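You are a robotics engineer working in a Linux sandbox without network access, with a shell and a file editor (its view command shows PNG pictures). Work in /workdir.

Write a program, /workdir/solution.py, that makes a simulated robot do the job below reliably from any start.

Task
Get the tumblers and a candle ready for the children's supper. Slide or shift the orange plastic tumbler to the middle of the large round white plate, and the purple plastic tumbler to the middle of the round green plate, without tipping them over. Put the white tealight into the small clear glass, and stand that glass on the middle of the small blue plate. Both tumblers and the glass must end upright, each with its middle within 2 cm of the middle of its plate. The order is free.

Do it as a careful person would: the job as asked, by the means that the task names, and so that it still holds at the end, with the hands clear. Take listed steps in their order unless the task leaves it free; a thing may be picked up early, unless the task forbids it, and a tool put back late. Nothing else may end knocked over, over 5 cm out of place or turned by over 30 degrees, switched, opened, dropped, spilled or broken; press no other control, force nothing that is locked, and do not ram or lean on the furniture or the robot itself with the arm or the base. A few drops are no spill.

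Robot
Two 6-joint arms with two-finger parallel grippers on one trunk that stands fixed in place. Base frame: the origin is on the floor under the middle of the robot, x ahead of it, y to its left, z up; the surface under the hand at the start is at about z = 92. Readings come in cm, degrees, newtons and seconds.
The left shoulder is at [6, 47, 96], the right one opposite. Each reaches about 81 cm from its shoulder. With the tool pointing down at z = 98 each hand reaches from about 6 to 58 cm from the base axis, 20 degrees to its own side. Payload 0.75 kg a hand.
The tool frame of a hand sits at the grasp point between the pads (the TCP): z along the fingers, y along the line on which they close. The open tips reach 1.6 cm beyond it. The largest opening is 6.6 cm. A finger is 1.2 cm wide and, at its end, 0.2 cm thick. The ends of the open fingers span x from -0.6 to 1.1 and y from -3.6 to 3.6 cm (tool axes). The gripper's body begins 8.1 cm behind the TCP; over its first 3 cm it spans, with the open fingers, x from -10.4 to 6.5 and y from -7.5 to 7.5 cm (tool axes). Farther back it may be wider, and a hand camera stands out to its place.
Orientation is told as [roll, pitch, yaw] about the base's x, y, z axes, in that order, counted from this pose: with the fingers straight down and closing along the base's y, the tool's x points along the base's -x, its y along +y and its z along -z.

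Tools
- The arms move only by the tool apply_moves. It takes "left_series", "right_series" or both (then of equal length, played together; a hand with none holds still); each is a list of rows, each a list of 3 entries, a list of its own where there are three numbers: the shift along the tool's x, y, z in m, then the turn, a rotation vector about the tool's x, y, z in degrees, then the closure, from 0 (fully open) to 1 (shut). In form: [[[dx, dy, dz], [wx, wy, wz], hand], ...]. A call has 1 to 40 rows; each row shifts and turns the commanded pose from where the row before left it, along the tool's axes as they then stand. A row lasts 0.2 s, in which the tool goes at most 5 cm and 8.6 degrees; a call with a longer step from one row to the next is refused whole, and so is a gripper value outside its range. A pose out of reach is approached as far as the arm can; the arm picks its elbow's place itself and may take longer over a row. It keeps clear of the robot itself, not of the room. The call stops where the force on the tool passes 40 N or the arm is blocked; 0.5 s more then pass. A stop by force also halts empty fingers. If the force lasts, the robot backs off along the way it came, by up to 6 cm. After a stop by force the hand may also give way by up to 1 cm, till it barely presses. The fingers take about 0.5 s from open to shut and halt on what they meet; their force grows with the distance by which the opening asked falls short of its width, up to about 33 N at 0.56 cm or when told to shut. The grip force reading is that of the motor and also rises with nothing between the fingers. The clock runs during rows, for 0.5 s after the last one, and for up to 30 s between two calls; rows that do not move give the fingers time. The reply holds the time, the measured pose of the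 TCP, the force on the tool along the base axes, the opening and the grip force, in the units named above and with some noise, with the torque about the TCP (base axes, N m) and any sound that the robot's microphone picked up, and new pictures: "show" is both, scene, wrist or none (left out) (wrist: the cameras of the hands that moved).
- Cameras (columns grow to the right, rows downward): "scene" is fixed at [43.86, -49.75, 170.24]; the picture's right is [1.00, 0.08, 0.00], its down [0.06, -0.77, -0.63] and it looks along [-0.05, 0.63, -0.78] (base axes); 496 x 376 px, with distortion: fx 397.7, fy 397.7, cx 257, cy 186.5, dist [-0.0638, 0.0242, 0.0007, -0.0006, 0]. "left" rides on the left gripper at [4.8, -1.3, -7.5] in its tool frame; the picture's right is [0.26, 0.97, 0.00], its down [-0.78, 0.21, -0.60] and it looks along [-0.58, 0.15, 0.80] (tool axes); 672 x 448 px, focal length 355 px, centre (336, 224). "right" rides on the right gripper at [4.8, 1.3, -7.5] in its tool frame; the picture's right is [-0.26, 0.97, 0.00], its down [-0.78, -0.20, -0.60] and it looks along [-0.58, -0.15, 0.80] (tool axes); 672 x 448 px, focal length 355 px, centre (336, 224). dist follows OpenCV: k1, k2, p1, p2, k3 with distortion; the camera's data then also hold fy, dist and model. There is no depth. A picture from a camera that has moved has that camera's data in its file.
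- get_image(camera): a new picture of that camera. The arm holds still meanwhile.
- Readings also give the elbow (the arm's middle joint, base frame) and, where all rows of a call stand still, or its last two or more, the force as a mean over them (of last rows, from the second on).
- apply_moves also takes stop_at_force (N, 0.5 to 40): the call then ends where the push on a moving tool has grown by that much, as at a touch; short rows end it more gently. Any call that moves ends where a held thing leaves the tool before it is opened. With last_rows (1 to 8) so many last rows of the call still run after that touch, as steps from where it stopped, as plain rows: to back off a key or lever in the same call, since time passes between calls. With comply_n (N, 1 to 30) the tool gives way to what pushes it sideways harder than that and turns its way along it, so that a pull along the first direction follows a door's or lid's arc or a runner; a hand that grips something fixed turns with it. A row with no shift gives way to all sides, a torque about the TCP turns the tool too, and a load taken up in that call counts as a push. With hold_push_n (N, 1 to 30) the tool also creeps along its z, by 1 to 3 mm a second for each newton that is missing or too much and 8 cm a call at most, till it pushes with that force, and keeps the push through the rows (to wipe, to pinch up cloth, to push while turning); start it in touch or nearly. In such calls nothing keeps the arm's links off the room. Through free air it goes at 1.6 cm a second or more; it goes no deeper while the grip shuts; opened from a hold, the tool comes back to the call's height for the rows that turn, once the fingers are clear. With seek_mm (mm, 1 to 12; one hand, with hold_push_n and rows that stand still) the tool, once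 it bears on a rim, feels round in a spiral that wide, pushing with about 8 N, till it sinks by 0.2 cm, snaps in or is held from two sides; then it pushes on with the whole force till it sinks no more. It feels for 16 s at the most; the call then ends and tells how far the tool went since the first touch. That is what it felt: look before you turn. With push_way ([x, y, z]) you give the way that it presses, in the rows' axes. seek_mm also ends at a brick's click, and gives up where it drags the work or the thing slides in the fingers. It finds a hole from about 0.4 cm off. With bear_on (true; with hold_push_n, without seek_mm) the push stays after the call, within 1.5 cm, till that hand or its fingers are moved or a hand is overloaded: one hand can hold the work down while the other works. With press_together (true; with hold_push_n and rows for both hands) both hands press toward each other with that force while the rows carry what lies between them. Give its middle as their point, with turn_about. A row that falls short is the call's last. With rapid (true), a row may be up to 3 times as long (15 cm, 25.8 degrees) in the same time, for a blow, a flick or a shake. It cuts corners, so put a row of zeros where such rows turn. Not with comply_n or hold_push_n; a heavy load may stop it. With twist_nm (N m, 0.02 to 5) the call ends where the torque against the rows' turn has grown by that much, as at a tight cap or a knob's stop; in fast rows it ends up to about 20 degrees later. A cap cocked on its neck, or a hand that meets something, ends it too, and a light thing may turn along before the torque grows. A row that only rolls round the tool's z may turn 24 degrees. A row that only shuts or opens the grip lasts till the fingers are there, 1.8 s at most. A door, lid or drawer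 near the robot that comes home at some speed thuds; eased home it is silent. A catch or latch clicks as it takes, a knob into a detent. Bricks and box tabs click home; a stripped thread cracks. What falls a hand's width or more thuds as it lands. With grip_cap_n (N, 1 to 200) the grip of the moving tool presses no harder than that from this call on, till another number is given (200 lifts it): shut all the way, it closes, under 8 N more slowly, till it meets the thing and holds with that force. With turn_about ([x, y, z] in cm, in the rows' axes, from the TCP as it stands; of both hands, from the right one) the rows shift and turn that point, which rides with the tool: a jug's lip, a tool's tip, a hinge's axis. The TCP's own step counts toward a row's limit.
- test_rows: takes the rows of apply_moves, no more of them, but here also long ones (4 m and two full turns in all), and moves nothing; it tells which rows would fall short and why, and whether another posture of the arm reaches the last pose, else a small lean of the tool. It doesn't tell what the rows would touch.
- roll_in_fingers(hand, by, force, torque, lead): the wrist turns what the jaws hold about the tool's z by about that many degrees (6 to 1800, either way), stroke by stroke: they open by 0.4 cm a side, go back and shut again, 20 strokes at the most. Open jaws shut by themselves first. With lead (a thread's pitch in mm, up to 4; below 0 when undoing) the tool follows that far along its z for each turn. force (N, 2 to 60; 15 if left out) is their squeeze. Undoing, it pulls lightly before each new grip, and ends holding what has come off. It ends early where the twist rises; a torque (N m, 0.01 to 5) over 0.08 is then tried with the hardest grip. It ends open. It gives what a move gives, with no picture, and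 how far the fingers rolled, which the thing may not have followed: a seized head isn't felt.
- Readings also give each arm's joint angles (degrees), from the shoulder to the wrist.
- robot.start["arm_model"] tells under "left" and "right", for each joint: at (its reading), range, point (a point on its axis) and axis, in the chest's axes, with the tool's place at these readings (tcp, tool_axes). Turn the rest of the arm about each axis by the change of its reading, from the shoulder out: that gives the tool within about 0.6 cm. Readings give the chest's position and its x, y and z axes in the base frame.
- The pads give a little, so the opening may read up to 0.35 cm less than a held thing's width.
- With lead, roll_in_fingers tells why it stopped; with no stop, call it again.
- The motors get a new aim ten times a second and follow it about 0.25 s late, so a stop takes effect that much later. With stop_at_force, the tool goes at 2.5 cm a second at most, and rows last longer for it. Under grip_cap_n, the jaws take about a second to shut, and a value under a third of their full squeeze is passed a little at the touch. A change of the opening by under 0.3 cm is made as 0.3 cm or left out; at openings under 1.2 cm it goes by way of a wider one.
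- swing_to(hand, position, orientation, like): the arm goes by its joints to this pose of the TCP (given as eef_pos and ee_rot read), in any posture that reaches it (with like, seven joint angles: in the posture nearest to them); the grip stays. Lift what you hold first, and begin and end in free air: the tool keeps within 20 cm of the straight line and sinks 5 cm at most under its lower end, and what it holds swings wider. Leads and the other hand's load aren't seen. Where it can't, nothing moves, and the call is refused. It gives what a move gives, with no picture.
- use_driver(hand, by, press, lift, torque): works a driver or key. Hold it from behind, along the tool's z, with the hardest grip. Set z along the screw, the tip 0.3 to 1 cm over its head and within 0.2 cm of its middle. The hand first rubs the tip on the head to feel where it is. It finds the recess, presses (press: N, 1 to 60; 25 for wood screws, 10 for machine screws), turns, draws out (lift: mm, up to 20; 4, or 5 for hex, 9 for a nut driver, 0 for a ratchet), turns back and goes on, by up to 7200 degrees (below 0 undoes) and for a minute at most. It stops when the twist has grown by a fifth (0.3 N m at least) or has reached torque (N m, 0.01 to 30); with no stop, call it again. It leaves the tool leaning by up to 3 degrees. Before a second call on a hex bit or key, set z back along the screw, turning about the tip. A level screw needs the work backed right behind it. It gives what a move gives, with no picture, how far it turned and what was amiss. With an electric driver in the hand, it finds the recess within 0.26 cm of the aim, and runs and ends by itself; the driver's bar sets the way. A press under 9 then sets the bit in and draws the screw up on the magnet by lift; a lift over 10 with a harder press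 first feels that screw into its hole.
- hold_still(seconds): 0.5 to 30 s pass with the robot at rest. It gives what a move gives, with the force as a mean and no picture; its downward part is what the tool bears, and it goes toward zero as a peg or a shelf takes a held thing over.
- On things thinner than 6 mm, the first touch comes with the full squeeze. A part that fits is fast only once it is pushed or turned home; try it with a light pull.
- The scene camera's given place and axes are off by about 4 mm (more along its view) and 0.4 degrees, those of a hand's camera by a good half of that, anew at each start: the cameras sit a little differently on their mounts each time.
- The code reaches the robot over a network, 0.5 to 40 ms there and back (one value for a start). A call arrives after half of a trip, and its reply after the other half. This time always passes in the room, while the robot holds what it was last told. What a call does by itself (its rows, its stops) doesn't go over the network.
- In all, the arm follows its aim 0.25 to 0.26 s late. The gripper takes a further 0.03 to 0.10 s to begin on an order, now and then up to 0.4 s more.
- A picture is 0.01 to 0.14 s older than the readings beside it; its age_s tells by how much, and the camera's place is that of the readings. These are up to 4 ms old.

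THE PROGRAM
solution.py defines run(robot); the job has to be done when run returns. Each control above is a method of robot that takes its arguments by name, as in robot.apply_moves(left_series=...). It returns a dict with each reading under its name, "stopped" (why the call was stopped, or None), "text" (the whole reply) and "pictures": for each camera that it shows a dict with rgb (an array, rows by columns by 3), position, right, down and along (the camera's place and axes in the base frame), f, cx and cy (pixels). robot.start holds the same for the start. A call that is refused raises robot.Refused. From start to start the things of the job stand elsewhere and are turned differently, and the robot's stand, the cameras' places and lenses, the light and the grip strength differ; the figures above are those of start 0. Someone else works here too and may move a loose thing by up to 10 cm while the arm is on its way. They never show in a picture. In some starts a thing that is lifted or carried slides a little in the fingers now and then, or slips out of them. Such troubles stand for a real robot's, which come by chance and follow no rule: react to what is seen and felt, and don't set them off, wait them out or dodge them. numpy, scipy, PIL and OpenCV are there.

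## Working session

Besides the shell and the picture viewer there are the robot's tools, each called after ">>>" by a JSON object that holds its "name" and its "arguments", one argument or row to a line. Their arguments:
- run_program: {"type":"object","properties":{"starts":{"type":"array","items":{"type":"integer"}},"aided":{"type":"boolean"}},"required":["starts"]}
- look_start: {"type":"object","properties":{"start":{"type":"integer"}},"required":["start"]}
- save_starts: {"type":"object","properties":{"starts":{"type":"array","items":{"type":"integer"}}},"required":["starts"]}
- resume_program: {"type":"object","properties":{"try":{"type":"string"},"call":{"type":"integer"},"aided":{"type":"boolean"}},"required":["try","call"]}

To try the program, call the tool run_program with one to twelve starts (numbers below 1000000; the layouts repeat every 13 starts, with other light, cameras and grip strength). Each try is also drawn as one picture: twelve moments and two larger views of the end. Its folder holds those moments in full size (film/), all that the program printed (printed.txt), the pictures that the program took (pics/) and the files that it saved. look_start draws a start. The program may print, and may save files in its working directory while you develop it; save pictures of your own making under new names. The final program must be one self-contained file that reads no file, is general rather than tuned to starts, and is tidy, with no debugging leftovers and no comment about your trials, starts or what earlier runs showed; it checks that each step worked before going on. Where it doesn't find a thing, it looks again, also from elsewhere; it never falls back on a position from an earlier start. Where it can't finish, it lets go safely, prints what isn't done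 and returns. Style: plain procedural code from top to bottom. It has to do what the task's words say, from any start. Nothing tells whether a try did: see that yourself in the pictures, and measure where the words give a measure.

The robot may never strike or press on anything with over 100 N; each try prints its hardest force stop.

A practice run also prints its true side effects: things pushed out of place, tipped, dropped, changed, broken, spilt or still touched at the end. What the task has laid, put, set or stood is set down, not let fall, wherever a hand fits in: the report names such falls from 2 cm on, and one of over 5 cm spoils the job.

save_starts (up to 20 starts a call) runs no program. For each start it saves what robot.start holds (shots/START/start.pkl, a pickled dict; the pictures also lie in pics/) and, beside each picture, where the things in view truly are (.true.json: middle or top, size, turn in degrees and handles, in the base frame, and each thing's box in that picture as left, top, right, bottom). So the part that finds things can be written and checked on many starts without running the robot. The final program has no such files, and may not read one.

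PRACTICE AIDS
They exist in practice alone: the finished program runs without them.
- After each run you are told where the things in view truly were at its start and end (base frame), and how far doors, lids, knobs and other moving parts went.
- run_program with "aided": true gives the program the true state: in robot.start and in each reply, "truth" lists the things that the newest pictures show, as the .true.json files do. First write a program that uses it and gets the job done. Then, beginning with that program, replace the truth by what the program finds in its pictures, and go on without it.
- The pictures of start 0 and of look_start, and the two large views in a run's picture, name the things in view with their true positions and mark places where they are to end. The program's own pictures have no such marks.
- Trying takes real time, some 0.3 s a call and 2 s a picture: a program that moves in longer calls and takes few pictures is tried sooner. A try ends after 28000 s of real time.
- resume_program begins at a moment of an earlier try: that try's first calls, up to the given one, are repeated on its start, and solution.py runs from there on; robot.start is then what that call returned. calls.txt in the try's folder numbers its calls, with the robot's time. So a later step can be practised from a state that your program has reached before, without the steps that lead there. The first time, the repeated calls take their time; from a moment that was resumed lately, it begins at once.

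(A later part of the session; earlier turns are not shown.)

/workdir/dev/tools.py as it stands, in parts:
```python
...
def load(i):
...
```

```bash
cd /workdir; ls; ls dev; cat dev/kin.py; cat dev/vis.py
```

```text
dev
pics
runs
shots
solution.py
start0
__pycache__
data.py
fing.py
fing2.py
kin.py
m.png
m2.png
obs.pkl
obs2.pkl
t1.py
t2.py
t3.py
t4.py
t5.py
tools.py
vis.py
import numpy as np
from scipy.spatial.transform import Rotation as Rot
R0=np.diag([-1.,1,-1])
A,B,C=30.594,30.0,19.97
SH={'left':np.array([6,47,96.]),'right':np.array([6,-47,96.])}
def rz(a):
    c,s=np.cos(np.radians(a)),np.sin(np.radians(a)); return np.array([[c,-s,0],[s,c,0],[0,0,1]])
def ry(a):
    c,s=np.cos(np.radians(a)),np.sin(np.radians(a)); return np.array([[c,0,s],[0,1,0],[-s,0,c]])
def pose(r,h):
    return np.array(r[h+'_eef_pos'],float), Rot.from_euler('xyz',r[h+'_ee_rot'],degrees=True).as_matrix()@R0
def fk(h,q):
    U=rz(q[0])@ry(q[1]);F=U@ry(q[2]);R=F@rz(q[3])@ry(q[4])@rz(q[5])
    return SH[h]+A*U[:,2]+B*F[:,2]+C*R[:,2],R
def ik(h,p,R):
    w=p-C*R[:,2]-SH[h]
    c=(w@w-A*A-B*B)/(2*A*B)
    if c>1: return None
    b=np.arccos(c)
    az=np.degrees(np.arctan2(w[1],w[0]));up=np.degrees(np.arctan2(np.hypot(w[0],w[1]),w[2])-np.arctan2(B*np.sin(b),A+B*c))
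    M=(rz(az)@ry(up+np.degrees(b))).T@R
    q4=np.degrees(np.arctan2(M[1,2],M[0,2]));q4=(q4+90)%180-90
    N=rz(-q4)@M
    return np.array([az,up,np.degrees(b),q4,np.degrees(np.arctan2(N[0,2],N[2,2])),np.degrees(np.arctan2(N[1,0],N[1,1]))])
def attitude(az,lean,spin=0):
    return rz(az)@ry(180-lean)@rz(spin)
import cv2
import numpy as np
from scipy.ndimage import map_coordinates
from scipy.optimize import least_squares
from scipy.spatial.transform import Rotation
from kin import pose

COUNTER = 92.0
# outline of each thing: lowest height, radius there, greatest height, radius there
SHAPE = {'white': (2.0, 11.5, 2.2, 11.5), 'green': (2.0, 10.0, 2.2, 10.0), 'blue': (2.0, 8.8, 2.2, 8.8),
         'orange': (0.0, 2.7, 8.5, 3.5), 'purple': (0.0, 2.7, 8.5, 3.5), 'spare': (0.0, 2.7, 8.5, 3.5),
         'glass': (7.95, 2.9, 8.0, 2.9), 'tealight': (1.45, 1.88, 1.5, 1.88)}
FOOT = {n: COUNTER + (0.5 if n in ('orange', 'purple') else 0) for n in SHAPE}
FINGER_EDGE = np.array([[1.44, 1.61, -1.5], [0.87, 0.03, 1.68], [-0.14, 0.0, 1.62], [-1.98, 0.5, -3.5]])
FINGER_PARTS = [np.array([[0.87, 0.0, 1.7], [-0.14, 0.0, 1.65], [1.8, 2.4, -3.1], [1.9, 0.45, -3.8], [-2.6, 0.7, -5.2], [-2.0, 2.6, -4.5]]),
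                np.array([[2.7, 0.55, -4.6], [2.7, 2.6, -4.5], [3.2, 0.6, -5.6], [3.2, 2.7, -5.6], [0, 0.6, -6], [0, 2.7, -6]])]


def to_pixels(view, points):
    p = (points - view['origin']) @ view['axes']
    xy = p[..., :2] / np.maximum(p[..., 2:], 0.05)
    r2 = np.minimum((xy ** 2).sum(-1, keepdims=True), 2.0)
    return xy * (1 + view['dist'][0] * r2 + view['dist'][1] * r2 ** 2) * view['focal'] + view['centre']


def to_rays(view, pixels):
    seen = (pixels - view['centre']) / view['focal']
    xy = seen
    for _ in range(4):
        r2 = (xy ** 2).sum(-1, keepdims=True)
        xy = seen / (1 + view['dist'][0] * r2 + view['dist'][1] * r2 ** 2)
    return np.concatenate([xy, np.ones_like(r2)], -1)


def sample(image, pixels):
    if image.ndim == 3:
        return np.stack([sample(image[..., k], pixels) for k in range(image.shape[2])], -1)
    return map_coordinates(image, [pixels[..., 1] - 0.5, pixels[..., 0] - 0.5], order=1, mode='nearest')


def crests(strength, normal, least, free):
    rows, cols = np.nonzero((strength > least) & free)
    at, n, mid = np.stack([cols, rows], -1) + 0.5, normal[rows, cols], strength[rows, cols]
    before, after = sample(strength, at - n), sample(strength, at + n)
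    top = (mid > before) & (mid >= after)
    shift = 0.5 * (before - after)[top] / (before + after - 2 * mid)[top]
    return at[top] + shift[:, None] * n[top], n[top]


def colour_classes(c):
    red, blue, light = c[..., 0], c[..., 1], c[..., 2]
    return {'green': (red < -0.1) & (blue < -0.12) & (light > -0.7),
            'blue': (red < -0.07) & (red > -0.33) & (blue > 0.085) & (blue < 0.33) & (light > -0.35),
            'spare': (red < -0.35) & (blue > 0.25),
            'purple': (red > 0.1) & (blue > 0.2),
            'orange': (red > 0.2) & (red - blue > 0.95),
            'white': (np.hypot(red - 0.04, blue + 0.07) < 0.13) & (light > 0.15),
            'tealight': (np.hypot(red - 0.02, blue + 0.08) < 0.11) & (light > 0.25)}


def make_view(picture, origin, axes, tool=None, opening=None):
    view = {'origin': origin, 'axes': axes, 'dist': picture.get('dist', [0, 0]), 'tool': tool,
            'focal': np.array([picture['f'], picture.get('fy', picture['f'])]), 'centre': np.array([picture['cx'], picture['cy']])}
    rgb = cv2.GaussianBlur(picture['rgb'].astype(np.float32), (0, 0), 0.9)
    hidden = np.ones(rgb.shape[:2], np.uint8)
    hidden[3:-3, 3:-3] = 0
    if tool is not None:
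        for side in (-1, 1):
            for part in FINGER_PARTS:
                corners = tool[0] + ((part + [0, opening / 2, 0]) * [1, side, 1]) @ tool[1].T
                cv2.fillConvexPoly(hidden, cv2.convexHull(to_pixels(view, corners).astype(np.int32)), 1)
        hidden = cv2.dilate(hidden, np.ones((7, 7), np.uint8))
    free = view['free'] = hidden == 0
    log = np.log(rgb + 10)
    colour = np.dstack([log[..., 0] - log[..., 1], log[..., 2] - log[..., 1], log.mean(2)])
    grey = free & (np.hypot(colour[..., 0] + 0.03, colour[..., 1] - 0.05) < 0.11) & (rgb[..., 1] > 55) & (rgb[..., 1] < 150)
    colour -= np.median(colour[grey], 0) if grey.sum() > 2000 else [-0.03, 0.05, 4.7]
    view['colour'] = colour

    gx, gy = cv2.Sobel(rgb, -1, 1, 0) / 8, cv2.Sobel(rgb, -1, 0, 1) / 8
    xx, yy, xy = (gx * gx).sum(2), (gy * gy).sum(2), (gx * gy).sum(2)
    angle = 0.5 * np.arctan2(2 * xy, xx - yy)
    at, n = crests(np.sqrt(xx + yy), np.dstack([np.cos(angle), np.sin(angle)]), 4.0, free)
    at, n = np.vstack([at, at]), np.vstack([n, -n])
    inner, outer = sample(colour, at + 3 * n), sample(colour, at - 3 * n)
    inside, outside = colour_classes(inner), colour_classes(outer)
    view['marks'] = {}
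    for name in inside:
        beyond = inner[:, 2] - outer[:, 2] > 0.18 if name in ('white', 'tealight') else ~outside[name]
        keep = inside[name] & beyond
        view['marks'][name] = at[keep], n[keep]

    width = float(np.clip(0.075 * picture['f'] / max(origin[2] - COUNTER - 6, 5), 0.9, 3.0))
    smooth = cv2.GaussianBlur(np.log(picture['rgb'].mean(2, dtype=np.float32) + 10), (0, 0), width)
    xx, yy, xy = (cv2.Sobel(smooth, -1, *order) / 4 for order in ((2, 0), (0, 2), (1, 1)))
    angle = 0.5 * np.arctan2(2 * xy, xx - yy)
    depth = (0.5 * (xx + yy) + np.hypot(0.5 * (xx - yy), xy)) * width ** 2
    at, n = crests(depth, np.dstack([np.cos(angle), np.sin(angle)]), 0.022, free)
    sides = np.stack([sample(smooth, at + s * 2.5 * width * n) for s in (-1, 1)]) - sample(smooth, at)
    keep = (sides.min(0) > 0.04) & (sides.min(0) > 0.25 * sides.max(0))
    view['marks']['glass'] = np.vstack([at[keep]] * 2), np.vstack([n[keep], -n[keep]])
    return view


def misfit(origin, rays, shape, foot):
    """Distance in radians from each ray to the outline, and the outline's outward direction there."""
    low, r_low, high, r_high = shape
    slope = rays[:, :2] / np.minimum(rays[:, 2:], -0.02)
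    start = origin[:2] - foot[:2] + slope * (foot[2] - origin[2])
    taper = (r_high - r_low) / (high - low)
    run = np.linalg.norm(slope, axis=1) + 1e-9
    along = (start * slope).sum(1) / run
    across = np.sqrt(np.maximum((start ** 2).sum(1) - along ** 2, 0))
    height = np.clip((across * taper / np.sqrt(np.maximum(run ** 2 - taper ** 2, 1e-9)) - along) / run, low, high)
    radial = start + slope * height[:, None]
    radius = np.linalg.norm(radial, axis=1) + 1e-9
    outward = radial / radius[:, None]
    distance = np.abs(origin[2] - foot[2] - height) * np.sqrt(1 + run ** 2) + 1e-6
    return (radius - r_low - taper * (height - low)) / distance / np.sqrt(1 + (outward * slope).sum(1) ** 2), outward


def on_level(view, pixels, level):
    rays = to_rays(view, pixels) @ view['axes'].T
    return view['origin'][:2] + rays[:, :2] * (level - view['origin'][2]) / np.minimum(rays[:, 2:], -0.02)


def candidates(view, name, level, count):
    at, n = view['marks'][name]
    high, radius = SHAPE[name][2:]
    p = on_level(view, at, level + high)
    tangent = on_level(view, at + n[:, ::-1] * [1, -1], level + high) - p
    length = np.linalg.norm(tangent, axis=1)
    inward = tangent[:, ::-1] * [1, -1] / (length[:, None] + 1e-9)
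    inward *= np.sign(((on_level(view, at + n, level + high) - p) * inward).sum(1))[:, None]
    cell, corner = radius / 10, np.array([15.0, -70.0])
    size = (np.array([70, 140]) / cell).astype(int)
    scales = np.geomspace(0.8, 1.25, 7)
    votes = np.stack([cv2.GaussianBlur(np.histogram2d(*((p + s * radius * inward - corner) / cell).T, size, [[0, k] for k in size], weights=np.minimum(length, cell * 2) / (2 * np.pi * s * radius))[0], (0, 0), 1.3) for s in scales])
    best, found = votes.max(0), []
    for _ in range(count):
        i, j = np.unravel_index(best.argmax(), best.shape)
        if best[i, j] < 0.006:
            break
        found.append((corner + (np.array([i, j]) + 0.5) * cell, scales[votes[:, i, j].argmax()]))
        best[max(i - 5, 0):i + 6, max(j - 5, 0):j + 6] = 0
    return found


def adjusted(view, change):
    turn = Rotation.from_rotvec([change[0], change[1], 0], degrees=True).as_matrix()
    pivot = view['origin'] if view['tool'] is None else view['tool'][0]
    return pivot + turn @ (view['origin'] - pivot) + [0, 0, change[2]], turn @ view['axes']


def coverage(view, origin, axes, name, foot, outward):
    low, r_low, high, r_high = SHAPE[name]
    angle = (np.arange(36) + 0.5) * np.pi / 18
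    n = np.stack([np.cos(angle), np.sin(angle), 0 * angle], -1)
    upper = foot + n * r_high + [0, 0, high]
    ray = upper - origin
    is_upper = (ray[:, :2] * n[:, :2]).sum(1) / np.minimum(ray[:, 2], -0.01) < (r_high - r_low) / (high - low)
    pixels = to_pixels({**view, 'origin': origin, 'axes': axes}, np.where(is_upper[:, None], upper, foot + n * r_low + [0, 0, low]))
    in_sight = sample(view['free'].astype(np.float32), pixels) > 0.5
    arc = np.linalg.norm(np.roll(pixels, 1, 0) - pixels, axis=1)
    hits = np.bincount((np.arctan2(outward[:, 1], outward[:, 0]) // (np.pi / 18)).astype(int) % 36, minlength=36)
    met = hits >= 0.3 * np.minimum(arc, np.median(arc))
    return met.sum() / 36, met.sum() / max((in_sight | met).sum(), 1)


def fit_thing(view, name, level, spread, count=3):
    at, n = view['marks'][name]
    if len(at) < 15:
        return None
    rays, nudged = to_rays(view, at), to_rays(view, at + n)
    best = None
    for xy, scale in candidates(view, name, level, count):
        drop = view['origin'][2] - level - SHAPE[name][2]
        x = np.r_[0, 0, drop / scale - drop, view['origin'][:2] + (xy - view['origin'][:2]) / scale]

        def residuals(x, rays):
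            origin, axes = adjusted(view, x)
            miss, outward = misfit(origin, rays @ axes.T, SHAPE[name], np.r_[x[3:], level])
            return miss * view['focal'][0], outward

        size = view['focal'][0] * SHAPE[name][3] / np.linalg.norm(np.r_[xy, level + SHAPE[name][2]] - view['origin'])
        for gate in (max(0.2 * size, 2.5), max(0.08 * size, 2), max(0.03 * size, 1.5), 1.5, None):
            miss, outward = residuals(x, rays)
            near = (np.abs(miss) < (gate or 1.3)) & (miss - residuals(x, nudged)[0] > 0.55 * np.cos(np.arctan(np.linalg.norm(rays[:, :2], axis=1))) ** 2)
            if gate is None or near.sum() < 12:
                break
            some = rays[near][::1 + near.sum() // 150]
            x = least_squares(lambda x: np.r_[residuals(x, some)[0] / (gate / 3), np.repeat(x[:3] / spread, 9) / 2], x, loss='soft_l1', max_nfev=8).x
        if near.sum() < 12:
            continue
        share, of_visible = coverage(view, *adjusted(view, x), name, np.r_[x[3:], level], outward[near])
        found = {'change': x[:3], 'xy': x[3:], 'rays': rays[near], 'share': share, 'of_visible': of_visible, 'strain': np.linalg.norm(x[:3] / spread)}
        found['score'] = share + of_visible - 0.02 * found['strain'] ** 2
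        if best is None or found['score'] > best['score']:
            best = found
    return best
```

```bash
cd /workdir; cat dev/t1.py; cat dev/tools.py; cat dev/data.py; cat solution.py
```

```text
from data import *
import vis,time,sys
from vis import *
np.set_printoptions(suppress=True,precision=2,linewidth=200)
def mount_fix(p,tool,op):
    o,R=cam(p);g=cv2.GaussianBlur(np.log(p['rgb'].mean(2,dtype='f4')+10),(0,0),.9)
    view={'origin':o,'axes':R,'dist':[0,0],'focal':np.array([p['f']]*2),'centre':np.array([p['cx'],p['cy']])}
    P=[];Q=[]
    for s in(-1,1):
        V=tool[0]+((FINGER_EDGE+[0,op/2,0])*[1,s,1])@tool[1].T
        if s>0: V=V[::-1]
        for a,b in zip(V,V[1:]):
            for f in np.linspace(.1,.9,10): P.append(a+(b-a)*f);Q.append(a+(b-a)*(f+.01))
    P=np.array(P);Q=np.array(Q)
    gx,gy=cv2.Sobel(g,-1,1,0)/8,cv2.Sobel(g,-1,0,1)/8
    def sc(D,gx,gy):
        u=to_pixels(view,P-D[:,None]@tool[1].T);t=to_pixels(view,Q-D[:,None]@tool[1].T)-u;t/=np.linalg.norm(t,axis=-1,keepdims=True)
        return np.clip(sample(gx,u)*t[...,1]-sample(gy,u)*t[...,0],-.05,.1).mean(1)
    d=np.zeros(3)
    for st,n,bl in((.1,9,2.5),(.03,4,1),(.01,3,.5)):
        D=d+np.stack(np.meshgrid(*[np.arange(-n,n+1)*st]*3),-1).reshape(-1,3)
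        s=sc(D,cv2.GaussianBlur(gx,(0,0),bl),cv2.GaussianBlur(gy,(0,0),bl));d=D[s.argmax()]
    return d,s.max()
def view_of(c,p,r,d=np.zeros(3)):
    o,R=cam(p)
    if c=='scene': return make_view(p,o,R)
    t=pose(r,c)
    return make_view(p,o+t[1]@d,R,t,r[c+'_opening'])
def draw(p,v,F):
    im=p['rgb'].copy();im[~v['free']]=im[~v['free']]//2+np.uint8([30,0,0])
    for n,f in F.items():
        if f is None: continue
        u=f['rays'][:,:2]*v['focal']+v['centre']
        for a in u.astype(int): im[a[1].clip(0,im.shape[0]-1),a[0].clip(0,im.shape[1]-1)]=(255,255,0) if f['share']>.3 else (255,0,0)
        cv2.putText(im,f"{n[:2]} {f['share']:.2f} {f['of_visible']:.2f} {f['strain']:.1f}",tuple(int(k) for k in u.mean(0)-[50,0]),0,.45,(0,255,255),1)
    return im
if __name__=='__main__':
    P=list(run_pics('003_start3',3));s,T=load(3)
    D={h:mount_fix(s['pictures'][h],pose(s,h),6.6) for h in('left','right')};print(D)
    ims=[]
    for n,c,p,r,T in P[1::4]:
        t=time.time();v=view_of(c,p,r,D[c][0]);t1=time.time()
        F={k:fit_thing(v,k,FOOT[k],np.array([3,3,.8])) for k in SHAPE}
        print(n,round(t1-t,2),round(time.time()-t1,2),{k:np.r_[f['change'],f['xy']-T[k][:2]].round(1).tolist() for k,f in F.items() if f and f['share']>.3})
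        ims.append(draw(p,v,F))
    mosaic(ims[:9],3)
import pickle,json,glob,numpy as np,cv2
from scipy.spatial.transform import Rotation as Rot
NAMES={'orange beaker':'orange','purple beaker':'purple','tealight':'tealight','juice glass':'glass','side plate4':'blue','side plate':'blue','green plate':'green','dirty plate':'green','dinner plate':'white','plate5':'white','blue beaker':'spare'}
def truth_of(things,T=None):
    T={} if T is None else T
    for t in things:
        n=NAMES.get(t['name'])
        if n: T[n]=np.array(t.get('centre',t.get('top')),float)
    return T
def load(i):
    s=pickle.load(open(f'/workdir/shots/{i}/start.pkl','rb'))
    T={}
    for j in range(i%13,400,13):
      for f in glob.glob(f'/workdir/shots/{j}/pics/*.true.json'): truth_of(json.load(open(f))['things'],T)
    if 'white' not in T: T['white']=T['orange']+[0,4.5,-3.7]
    if 'green' not in T: T['green']=T['purple']+[0,-3.3,-3.7]
    if 'spare' not in T: T['spare']=np.array([T['white'][0]+22,T['white'][1]-2,96.3])
    return s,T
def cam(p):
    R=np.array([p['right'],p['down'],p['along']],float).T
    u,_,v=np.linalg.svd(R)
    return np.array(p['position'],float),u@v
def proj(p,X,c=None):
    o,R=c or cam(p)
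    q=(X-o)@R
    z=np.maximum(q[...,2],1e-3)
    x,y=q[...,0]/z,q[...,1]/z
    if 'dist' in p:
        k1,k2,p1,p2,k3=p['dist'];r2=x*x+y*y;k=1+k1*r2+k2*r2*r2+k3*r2**3
        x,y=x*k+2*p1*x*y+p2*(r2+2*x*x),y*k+p1*(r2+2*y*y)+2*p2*x*y
    return np.stack([x*p['f']+p['cx'],y*p.get('fy',p['f'])+p['cy']],-1)
def ring(c,r,z,n=72):
    a=np.linspace(0,2*np.pi,n,endpoint=False)
    return np.stack([c[0]+r*np.cos(a),c[1]+r*np.sin(a),z+0*a],-1)
def circles(T):
    C=[]
    for n,c in T.items():
        if n in('orange','purple','spare'): C+=[(n,c,3.5,c[2]+4.25),(n,c,2.7,c[2]-4.25)]
        elif n=='glass': C+=[(n,c,3,c[2]+4),(n,c,2.5,c[2]-4)]
        elif n=='tealight': C+=[(n,c,1.9,c[2]+.75)]
        else: C+=[(n,c,{'white':11.5,'green':10,'blue':8.8}[n],94.2)]
    return C
def overlay(p,T,c=None,k=1):
    im=cv2.resize(p['rgb'],None,fx=k,fy=k,interpolation=cv2.INTER_CUBIC)
    for n,cc,r,z in circles(T):
        for u in proj(p,ring(cc,r,z),c):
            if np.abs(u).max()<2000: cv2.circle(im,tuple(int(round(v)) for v in (u*k-.5)),1,(255,255,0),-1)
    return im
def mosaic(ims,nc,f='/workdir/dev/m.png'):
    H=max(i.shape[0] for i in ims);W=max(i.shape[1] for i in ims)
    ims=[np.pad(i,((0,H-i.shape[0]),(0,W-i.shape[1]),(0,0))) for i in ims]
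    while len(ims)%nc: ims.append(ims[0]*0)
    cv2.imwrite(f,np.vstack([np.hstack(ims[r:r+nc]) for r in range(0,len(ims),nc)])[...,::-1])
from tools import *
def start_pics(n=20,cams=('left','right','scene')):
    for i in range(n):
        s,T=load(i)
        for c in cams: yield (f's{i}{c}',c,s['pictures'][c],s,T)
def run_pics(d,i):
    s,T=load(i)
    for k,r in enumerate(pickle.load(open(f'/workdir/runs/{d}/log.pkl','rb'))):
        if k and r.get('pictures'):
            for c,p in r['pictures'].items(): yield (f'{d}:{k}',c,p,r,T)
import os, sys, pickle, time
sys.path.insert(0,'/workdir/dev')
from kin import *
np.set_printoptions(suppress=True,precision=2,linewidth=200)
def run(robot):
    log=[robot.start]
    cmd={h:ik(h,*pose(robot.start,h)) for h in SH}
    grip={'left':0,'right':0}
    T={t['name']:np.array(t.get('centre',t.get('top'))) for t in robot.start['truth']}
    def go(h,q,show=None,still=0,n0=1):
        q0=cmd[h]
        for n in range(n0,100):
            P=[fk(h,q0+(q-q0)*i/n) for i in range(n+1)]
            rows=[[list(a[1].T@(b[0]-a[0])/100),list(Rot.from_matrix(a[1].T@b[1]).as_rotvec(degrees=True)),grip[h]] for a,b in zip(P,P[1:])]
            if max(np.linalg.norm(r[0]) for r in rows)<.03 and max(np.linalg.norm(r[1]) for r in rows)<8: break
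        rows+=[[[0,0,0],[0,0,0],grip[h]]]*still
        while rows:
            kw={'show':show} if show and len(rows)<=40 else {}
            r=robot.apply_moves(**{h+'_series':rows[:40]},**kw); rows=rows[40:]
        cmd[h]=q
        pm,Rm=pose(r,h); qm=ik(h,pm,Rm)
        print(h,'q',q,'dq',q-q0,'err',(qm-q+180)%360-180,pm-fk(h,q)[0],r['stopped'],r['time'],min(p[0][2] for p in P).round(1))
        r['cmd']=dict(cmd);r['hand']=h; log.append(r)
        return r
    def to(h,p,daz,lean,spin,**kw):
        p=np.array(p,float);d=p-SH[h]
        q=ik(h,p,attitude(np.degrees(np.arctan2(d[1],d[0]))+daz,lean,spin))
        if q is None or q[4]>120 or abs(q[5])>172: print('skip',p,lean,q); return
        return go(h,q,**kw)
    to('left',[30,40,118],0,10,0)
    h='right'
    to(h,[30,-20,115],0,10,0,show='wrist',still=2)
    # friction
    for d in ([1,1,1,1,1,1],[.2]*6,[.2]*6,[0]*6,[-.3]*6,[-.3]*6,[-.3]*6,[-.3]*6,[-.3]*6,[-.3]*6,[-.3]*6,[0]*6,[3]*6,[0]*6,[-3]*6,[0]*6):
        go(h,cmd[h]+np.array(d))
    for p,daz,lean,spin in [([24,-28,116],0,5,0),([24,-28,116],0,5,60),([30,-10,116],0,15,0),([36,-16,108],0,10,0),([36,-16,108],0,10,-60),([30,-10,108],0,10,0),([25,-20,108],0,-10,0),([34,-22,112],0,30,0),([34,-22,112],0,30,90),([40,-22,112],10,30,140),([42,-22,112],15,30,180),([45,-12,110],15,35,180),([45,-12,120],15,50,180),([55,-10,115],15,50,180),([62,-9,110],15,55,180),([60,-9,108],20,55,180),([50,-20,120],15,65,180),([45,-25,125],15,55,180),([45,0,120],15,55,180),([42,-29,110],15,25,180),([35,-10,112],15,25,180)]:
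        to(h,p,daz,lean,spin,show='wrist',still=1)
    to(h,[28,-42,118],15,25,180)
    h='left'
    for p,daz,lean,spin in [([26,20,116],0,5,0),([26,20,116],0,5,-60),([30,8,116],0,15,0),([36,12,108],0,10,0),([36,12,108],0,10,60),([30,0,108],0,15,0),([34,22,112],0,30,0),([34,22,112],0,30,-90),([40,15,112],-10,30,-140),([42,12,112],-15,30,180),([45,5,110],-15,35,180),([45,5,120],-15,50,180),([55,10,115],-15,50,180),([60,5,110],-15,55,180),([50,20,120],-15,65,180),([45,15,125],-15,55,180),([42,-8,115],-15,55,180)]:
        to(h,p,daz,lean,spin,show='wrist',still=1)
    pickle.dump(log,open('log.pkl','wb'))
```

```bash
cd /workdir; cat dev/t4.py dev/t5.py; cat start0/pics/000_right.json; echo; cat shots/0/pics/*scene.true.json; python -c "
import pickle
s=pickle.load(open('shots/0/start.pkl','rb'))
print(s.keys()); print(s['arm_model']); print({k:v for k,v in s['pictures']['right'].items() if k!='rgb'});print({k:v for k,v in s['pictures']['scene'].items() if k!='rgb'})
r=pickle.load(open('runs/003_start3/log.pkl','rb'))[20]
print({k:v for k,v in r.items() if k not in ('pictures','truth')})
"
```

```text
from t1 import *
import kin
from kin import rz,ry,A,B,C,SH
O=[o for o in pickle.load(open('obs2.pkl','rb')) if o['rms']<.5]
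S={'white': [1.95, 11.5, 2.2, 11.5], 'green': [1.9, 10, 2.2, 10], 'blue': [2, 8.8, 2.2, 8.8], 'orange': [0.0, 2.58, 8.55, 3.49], 'purple': [0.0, 2.6, 8.55, 3.5], 'spare': [0.0, 2.6, 8.55, 3.5], 'glass': [7.95, 2.9, 8.0, 2.9], 'tealight': [1.45, 1.86, 1.5, 1.86]}
def torque(q):
    U=rz(q[0])@ry(q[1]);F=U@ry(q[2]);W=F@rz(q[3]);R=W@ry(q[4])
    g=np.array([0,0,-1.]);u,f,t=U[:,2],F[:,2],R[:,2]
    m3=np.cross(t*.85*8,g);m2=m3+np.cross(f*(.85*30+.8*17),g);m1=m2+np.cross(u*(1.65*30.6+.8*20),g)
    return np.array([0,m1@U[:,1]/100,m2@U[:,1]/45,m3@F[:,2]/7,m3@W[:,1]/7,0])
def true(o,x,mode):
    q=o['q'];dq=x[:6].copy()
    if mode>=1: dq+=x[6:12]*torque(q)
    if mode>=3: dq+=x[18:24]*np.tanh(torque(q)*10)
    p,R=kin.fk(o['h'],q+dq)
    if mode>=2: p=p+x[12:15];R=R@Rot.from_rotvec(x[15:18],degrees=True).as_matrix()
    return p,R
def res(o,x,mode):
    p,R=true(o,x,mode);D=R@o['tool'][1].T;org=p+D@(o['origin']-o['tool'][0])
    return np.concatenate([misfit(org,f['rays'][::8]@(D@o['axes']).T,S[k],np.r_[o['T'][k][:2],FOOT[k]])[0]*355 for k,f in o['F'].items()])
for o in O: o['q']=kin.ik(o['h'],*o['tool'])
for run in('003_start3','003_start16'):
  for h in SH:
    oo=[o for o in O if o['run']==run and o['h']==h];x=np.zeros(24)
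    for mode in(0,1,2,3):
        s=least_squares(lambda x:np.r_[np.concatenate([res(o,x,mode) for o in oo]),x*np.r_[[.1]*6,[2]*6,[5]*3,[5]*3,[5]*6]],x,loss='soft_l1',f_scale=1);x=s.x
        print(run,h,mode,x[:6*mode+6],'med',np.median(np.abs(s.fun)).round(2),'p90',np.percentile(np.abs(s.fun),90).round(2),flush=True)
from t1 import *
import kin
from kin import rz,ry,SH
D=[]
for d in('003_start3','003_start16'):
    L=pickle.load(open(f'../runs/{d}/log.pkl','rb'))
    for r in L[1:]:
        h=r['hand'];j=r[h+'_joint angles'];s=1 if h=='right' else -1
        D.append((h,np.array([s*j[0],j[1]+11.31,j[3]-11.31,j[4]*s,j[5],j[6]*s]),pose(r,h),r['cmd'][h],r))
print(D[-1][1],kin.ik(D[-1][0],*D[-1][2]),D[35][1],kin.ik(D[35][0],*D[35][2]))
def f(x):
    out=[]
    for h,q,(p,R),_,r in D:
        U=rz(q[0])@ry(q[1]);F=U@ry(q[2]);W=F@rz(q[3])@ry(q[4])@rz(q[5])
        out.append(np.r_[SH[h]+x[6:9]+x[0]*U[:,2]+x[1]*F[:,2]+W@x[2:5]-p,Rot.from_matrix(W.T@R).as_rotvec(degrees=True)*.1])
    return np.array(out)
s=least_squares(lambda x:f(x).ravel(),[30.59,30,0,0,20,0,0,0,0]);print(s.x.round(3).tolist(),f(s.x).std(0).round(3).tolist())
print([ (r['chest position'],r['chest axes'][0]) for *_,r in D[::20]])
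for h in SH:
  print(h,[np.round(r[h+'_mean force'],0).tolist() for hh,*_,r in D[:5] if hh==h and h+'_mean force' in r])
{"position": [21.66, -10.77, 126.2], "right": [0.255, 0.9668, -0.0128], "down": [0.7793, -0.1976, 0.5947], "along": [0.5725, -0.1616, -0.8038], "f": 354.8, "cx": 336.0, "cy": 224.0, "age_s": 0.016}
{"time_s": 0.0, "things": [{"name": "orange beaker", "centre": [43.9, 22.5, 96.8], "size": [7.0, 6.7, 8.5], "yaw": -90.0, "tilt": 0, "foot_top_z": [92.5, 101.0], "box": [263, 126, 291, 165]}, {"name": "plate5", "top": [43.9, 27.0, 92.5], "size": [11.1, 11.1], "yaw": -90.0}, {"name": "purple beaker", "centre": [43.9, -13.7, 96.8], "size": [7.0, 6.7, 8.5], "yaw": -90.0, "tilt": 0, "foot_top_z": [92.5, 101.0], "box": [250, 250, 287, 297]}, {"name": "dirty plate", "top": [43.9, -17.0, 92.5], "size": [9.6, 9.6], "yaw": -90.0}, {"name": "tealight", "centre": [41.4, 9.6, 92.7], "size": [3.8, 3.7, 1.5], "yaw": 168.0, "tilt": 0, "foot_top_z": [92.0, 93.5], "box": [255, 188, 271, 204]}, {"name": "juice glass", "centre": [42.0, -2.2, 96.0], "size": [6.0, 5.8, 8.0], "yaw": -76.0, "tilt": 0, "foot_top_z": [92.0, 100.0], "box": [248, 207, 277, 248]}, {"name": "side plate4", "top": [65.2, 3.1, 92.5], "size": [8.3, 8.3], "yaw": -86.0}, {"name": "dinner plate", "centre": [43.9, 27.0, 93.1], "size": [23.0, 23.0, 2.2], "yaw": -90.0, "tilt": 0, "foot_top_z": [92.0, 94.2], "box": [234, 115, 319, 175]}, {"name": "green plate", "centre": [43.9, -17.0, 93.1], "size": [20.0, 20.0, 2.2], "yaw": -90.0, "tilt": 0, "foot_top_z": [92.0, 94.2], "box": [217, 255, 317, 347]}, {"name": "gas hob front left knob", "centre": [40.5, 51.5, 94.0], "handles": [[40.5, 51.5, 94.3]], "moves": "turns", "axis": [0.0, 0.0, -1.0], "pivot": [40.5, 51.5, 92.6], "now": 0.0, "shut_open": [0.0, 160.0], "box":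 [264, 80, 275, 93]}, {"name": "blue beaker", "centre": [65.9, 25.0, 96.3], "size": [7.0, 6.7, 8.5], "yaw": -90.0, "tilt": 0, "foot_top_z": [92.0, 100.5], "box": [347, 125, 378, 165]}]}dict_keys(['stopped', 'text', 'time', 'left_eef_pos', 'left_ee_rot', 'left_force', 'left_wrist_torque', 'left_opening', 'left_gripper_force', 'left_joint angles', 'left_elbow', 'right_eef_pos', 'right_ee_rot', 'right_force', 'right_wrist_torque', 'right_opening', 'right_gripper_force', 'right_joint angles', 'right_elbow', 'chest position', 'chest axes', 'pictures', 'arm_model'])
{'left': {'at': [49.68, 11.21, 0.0, 50.08, 0.01, 119.33, 49.41], 'range': [[-175.0, 175.0], [-104.0, 70.0], [0.0, 0.0], [2.0, 178.0], [-175.0, 175.0], [-105.0, 126.0], [-175.0, 175.0]], 'point': [[6.0, 47.0, -4.8], [6.0, 47.0, 0.0], [6.0, 47.0, 0.0], [13.55, 38.1, 28.27], [24.9, 24.72, 37.88], [30.58, 18.04, 42.68], [30.5, 18.12, 32.21]], 'axis': [[0.0, 0.0, -1.0], [0.7624, 0.6471, 0.0], [0.0, 0.0, 0.0], [0.7624, 0.6471, 0.0], [-0.5675, 0.6687, -0.4804], [0.7625, 0.647, -0.0002], [0.0072, -0.0082, 0.9999]], 'slides': [False, False, False, False, False, False, False], 'tcp': [30.44, 18.2, 22.71], 'tool_axes': [[-1.0, 0.0041, 0.0065], [0.0042, 1.0, 0.0081], [-0.0064, 0.0082, -0.9999]]}, 'right': {'at': [59.72, 18.95, 0.0, 38.4, -0.01, 123.38, 59.65], 'range': [[-175.0, 175.0], [-104.0, 70.0], [0.0, 0.0], [2.0, 178.0], [-175.0, 175.0], [-105.0, 126.0], [-175.0, 175.0]], 'point': [[6.0, -47.0, -4.81], [6.0, -47.0, 0.0], [6.0, -47.0, 0.0], [13.75, -33.72, 26.44], [22.25, -19.18, 37.23], [26.49, -11.91, 42.62], [26.43, -12.03, 32.15]], 'axis': [[0.0, 0.0, 1.0], [-0.8635, 0.5043, 0.0], [0.0, 0.0, 0.0], [-0.8635, 0.5043, 0.0], [0.4246, 0.7271, 0.5394], [-0.8635, 0.5043, -0.0001], [-0.0064, -0.0111, -0.9999]], 'slides': [False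, False, False, False, False, False, False], 'tcp': [26.37, -12.13, 22.65], 'tool_axes': [[-1.0, -0.0003, 0.0056], [-0.0003, 0.9999, -0.0111], [-0.0056, -0.0111, -0.9999]]}}
{'position': array([ 21.66, -10.77, 126.2 ]), 'right': array([ 0.255 ,  0.9668, -0.0128]), 'down': array([ 0.7793, -0.1976,  0.5947]), 'along': array([ 0.5725, -0.1616, -0.8038]), 'f': 354.8, 'cx': 336.0, 'cy': 224.0, 'age_s': 0.016}
{'position': array([ 43.86, -49.75, 170.24]), 'right': array([0.9969, 0.0784, 0.    ]), 'down': array([ 0.0609, -0.7739, -0.6304]), 'along': array([-0.0494,  0.6285, -0.7762]), 'f': 397.7, 'cx': 257.0, 'cy': 186.5, 'fy': 397.7, 'dist': array([-0.0638,  0.0242,  0.0007, -0.0006,  0.    ]), 'model': 'radial', 'age_s': 0.06}
{'stopped': None, 'text': "time: 19.5\nleft_eef_pos: [30.14, 39.99, 117.72]\nleft_ee_rot: [0.2, -9.2, -16.3]\nleft_force: [5.9, -1.5, 2.9]\nleft_wrist_torque: [0.06, 0.09, 0.03]\nleft_opening: 6.6\nleft_gripper_force: 0.0\nleft_joint angles: [16.4, -22.2, 0.0, 89.8, -0.3, 103.2, 0.0]\nleft_elbow: [0.41, 48.61, 125.98]\nright_eef_pos: [24.1, -28.02, 115.99]\nright_ee_rot: [4.4, -2.5, -13.3]\nright_force: [3.2, 2.6, 1.6]\nright_wrist_torque: [0.2, -0.08, 0.04]\nright_opening: 6.6\nright_gripper_force: 0.0\nright_joint angles: [46.4, -18.7, 0.0, 90.1, 0.1, 103.6, 59.5]\nright_elbow: [3.3, -49.9, 126.32]\nright joints allow a turn about the tool's z of: [110.0, -230.0]\nchest position: [0.02, -0.0, 96.01]\nchest axes: [[1.0, 0.0, 0.0], [0.0, 1.0, 0.0], [0.0, 0.0, 1.0]]", 'time': 19.5, 'left_eef_pos': [30.14, 39.99, 117.72], 'left_ee_rot': [0.2, -9.2, -16.3], 'left_force': [5.9, -1.5, 2.9], 'left_wrist_torque': [0.06, 0.09, 0.03], 'left_opening': 6.6, 'left_gripper_force': 0.0, 'left_joint angles': [16.4, -22.2, 0.0, 89.8, -0.3, 103.2, 0.0], 'left_elbow': [0.41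, 48.61, 125.98], 'right_eef_pos': [24.1, -28.02, 115.99], 'right_ee_rot': [4.4, -2.5, -13.3], 'right_force': [3.2, 2.6, 1.6], 'right_wrist_torque': [0.2, -0.08, 0.04], 'right_opening': 6.6, 'right_gripper_force': 0.0, 'right_joint angles': [46.4, -18.7, 0.0, 90.1, 0.1, 103.6, 59.5], 'right_elbow': [3.3, -49.9, 126.32], "right joints allow a turn about the tool's z of": [110.0, -230.0], 'chest position': [0.02, -0.0, 96.01], 'chest axes': [[1.0, 0.0, 0.0], [0.0, 1.0, 0.0], [0.0, 0.0, 1.0]], 'cmd': {'left': array([-1.62602047e+01, -1.14970552e+01,  7.85705927e+01,  0.00000000e+00,
        1.02926463e+02, -2.34240712e-15]), 'right': array([ 46.5481577 ,  -7.51826191,  78.9298704 ,   0.        ,
       103.58839151,  60.        ])}, 'hand': 'right'}
```

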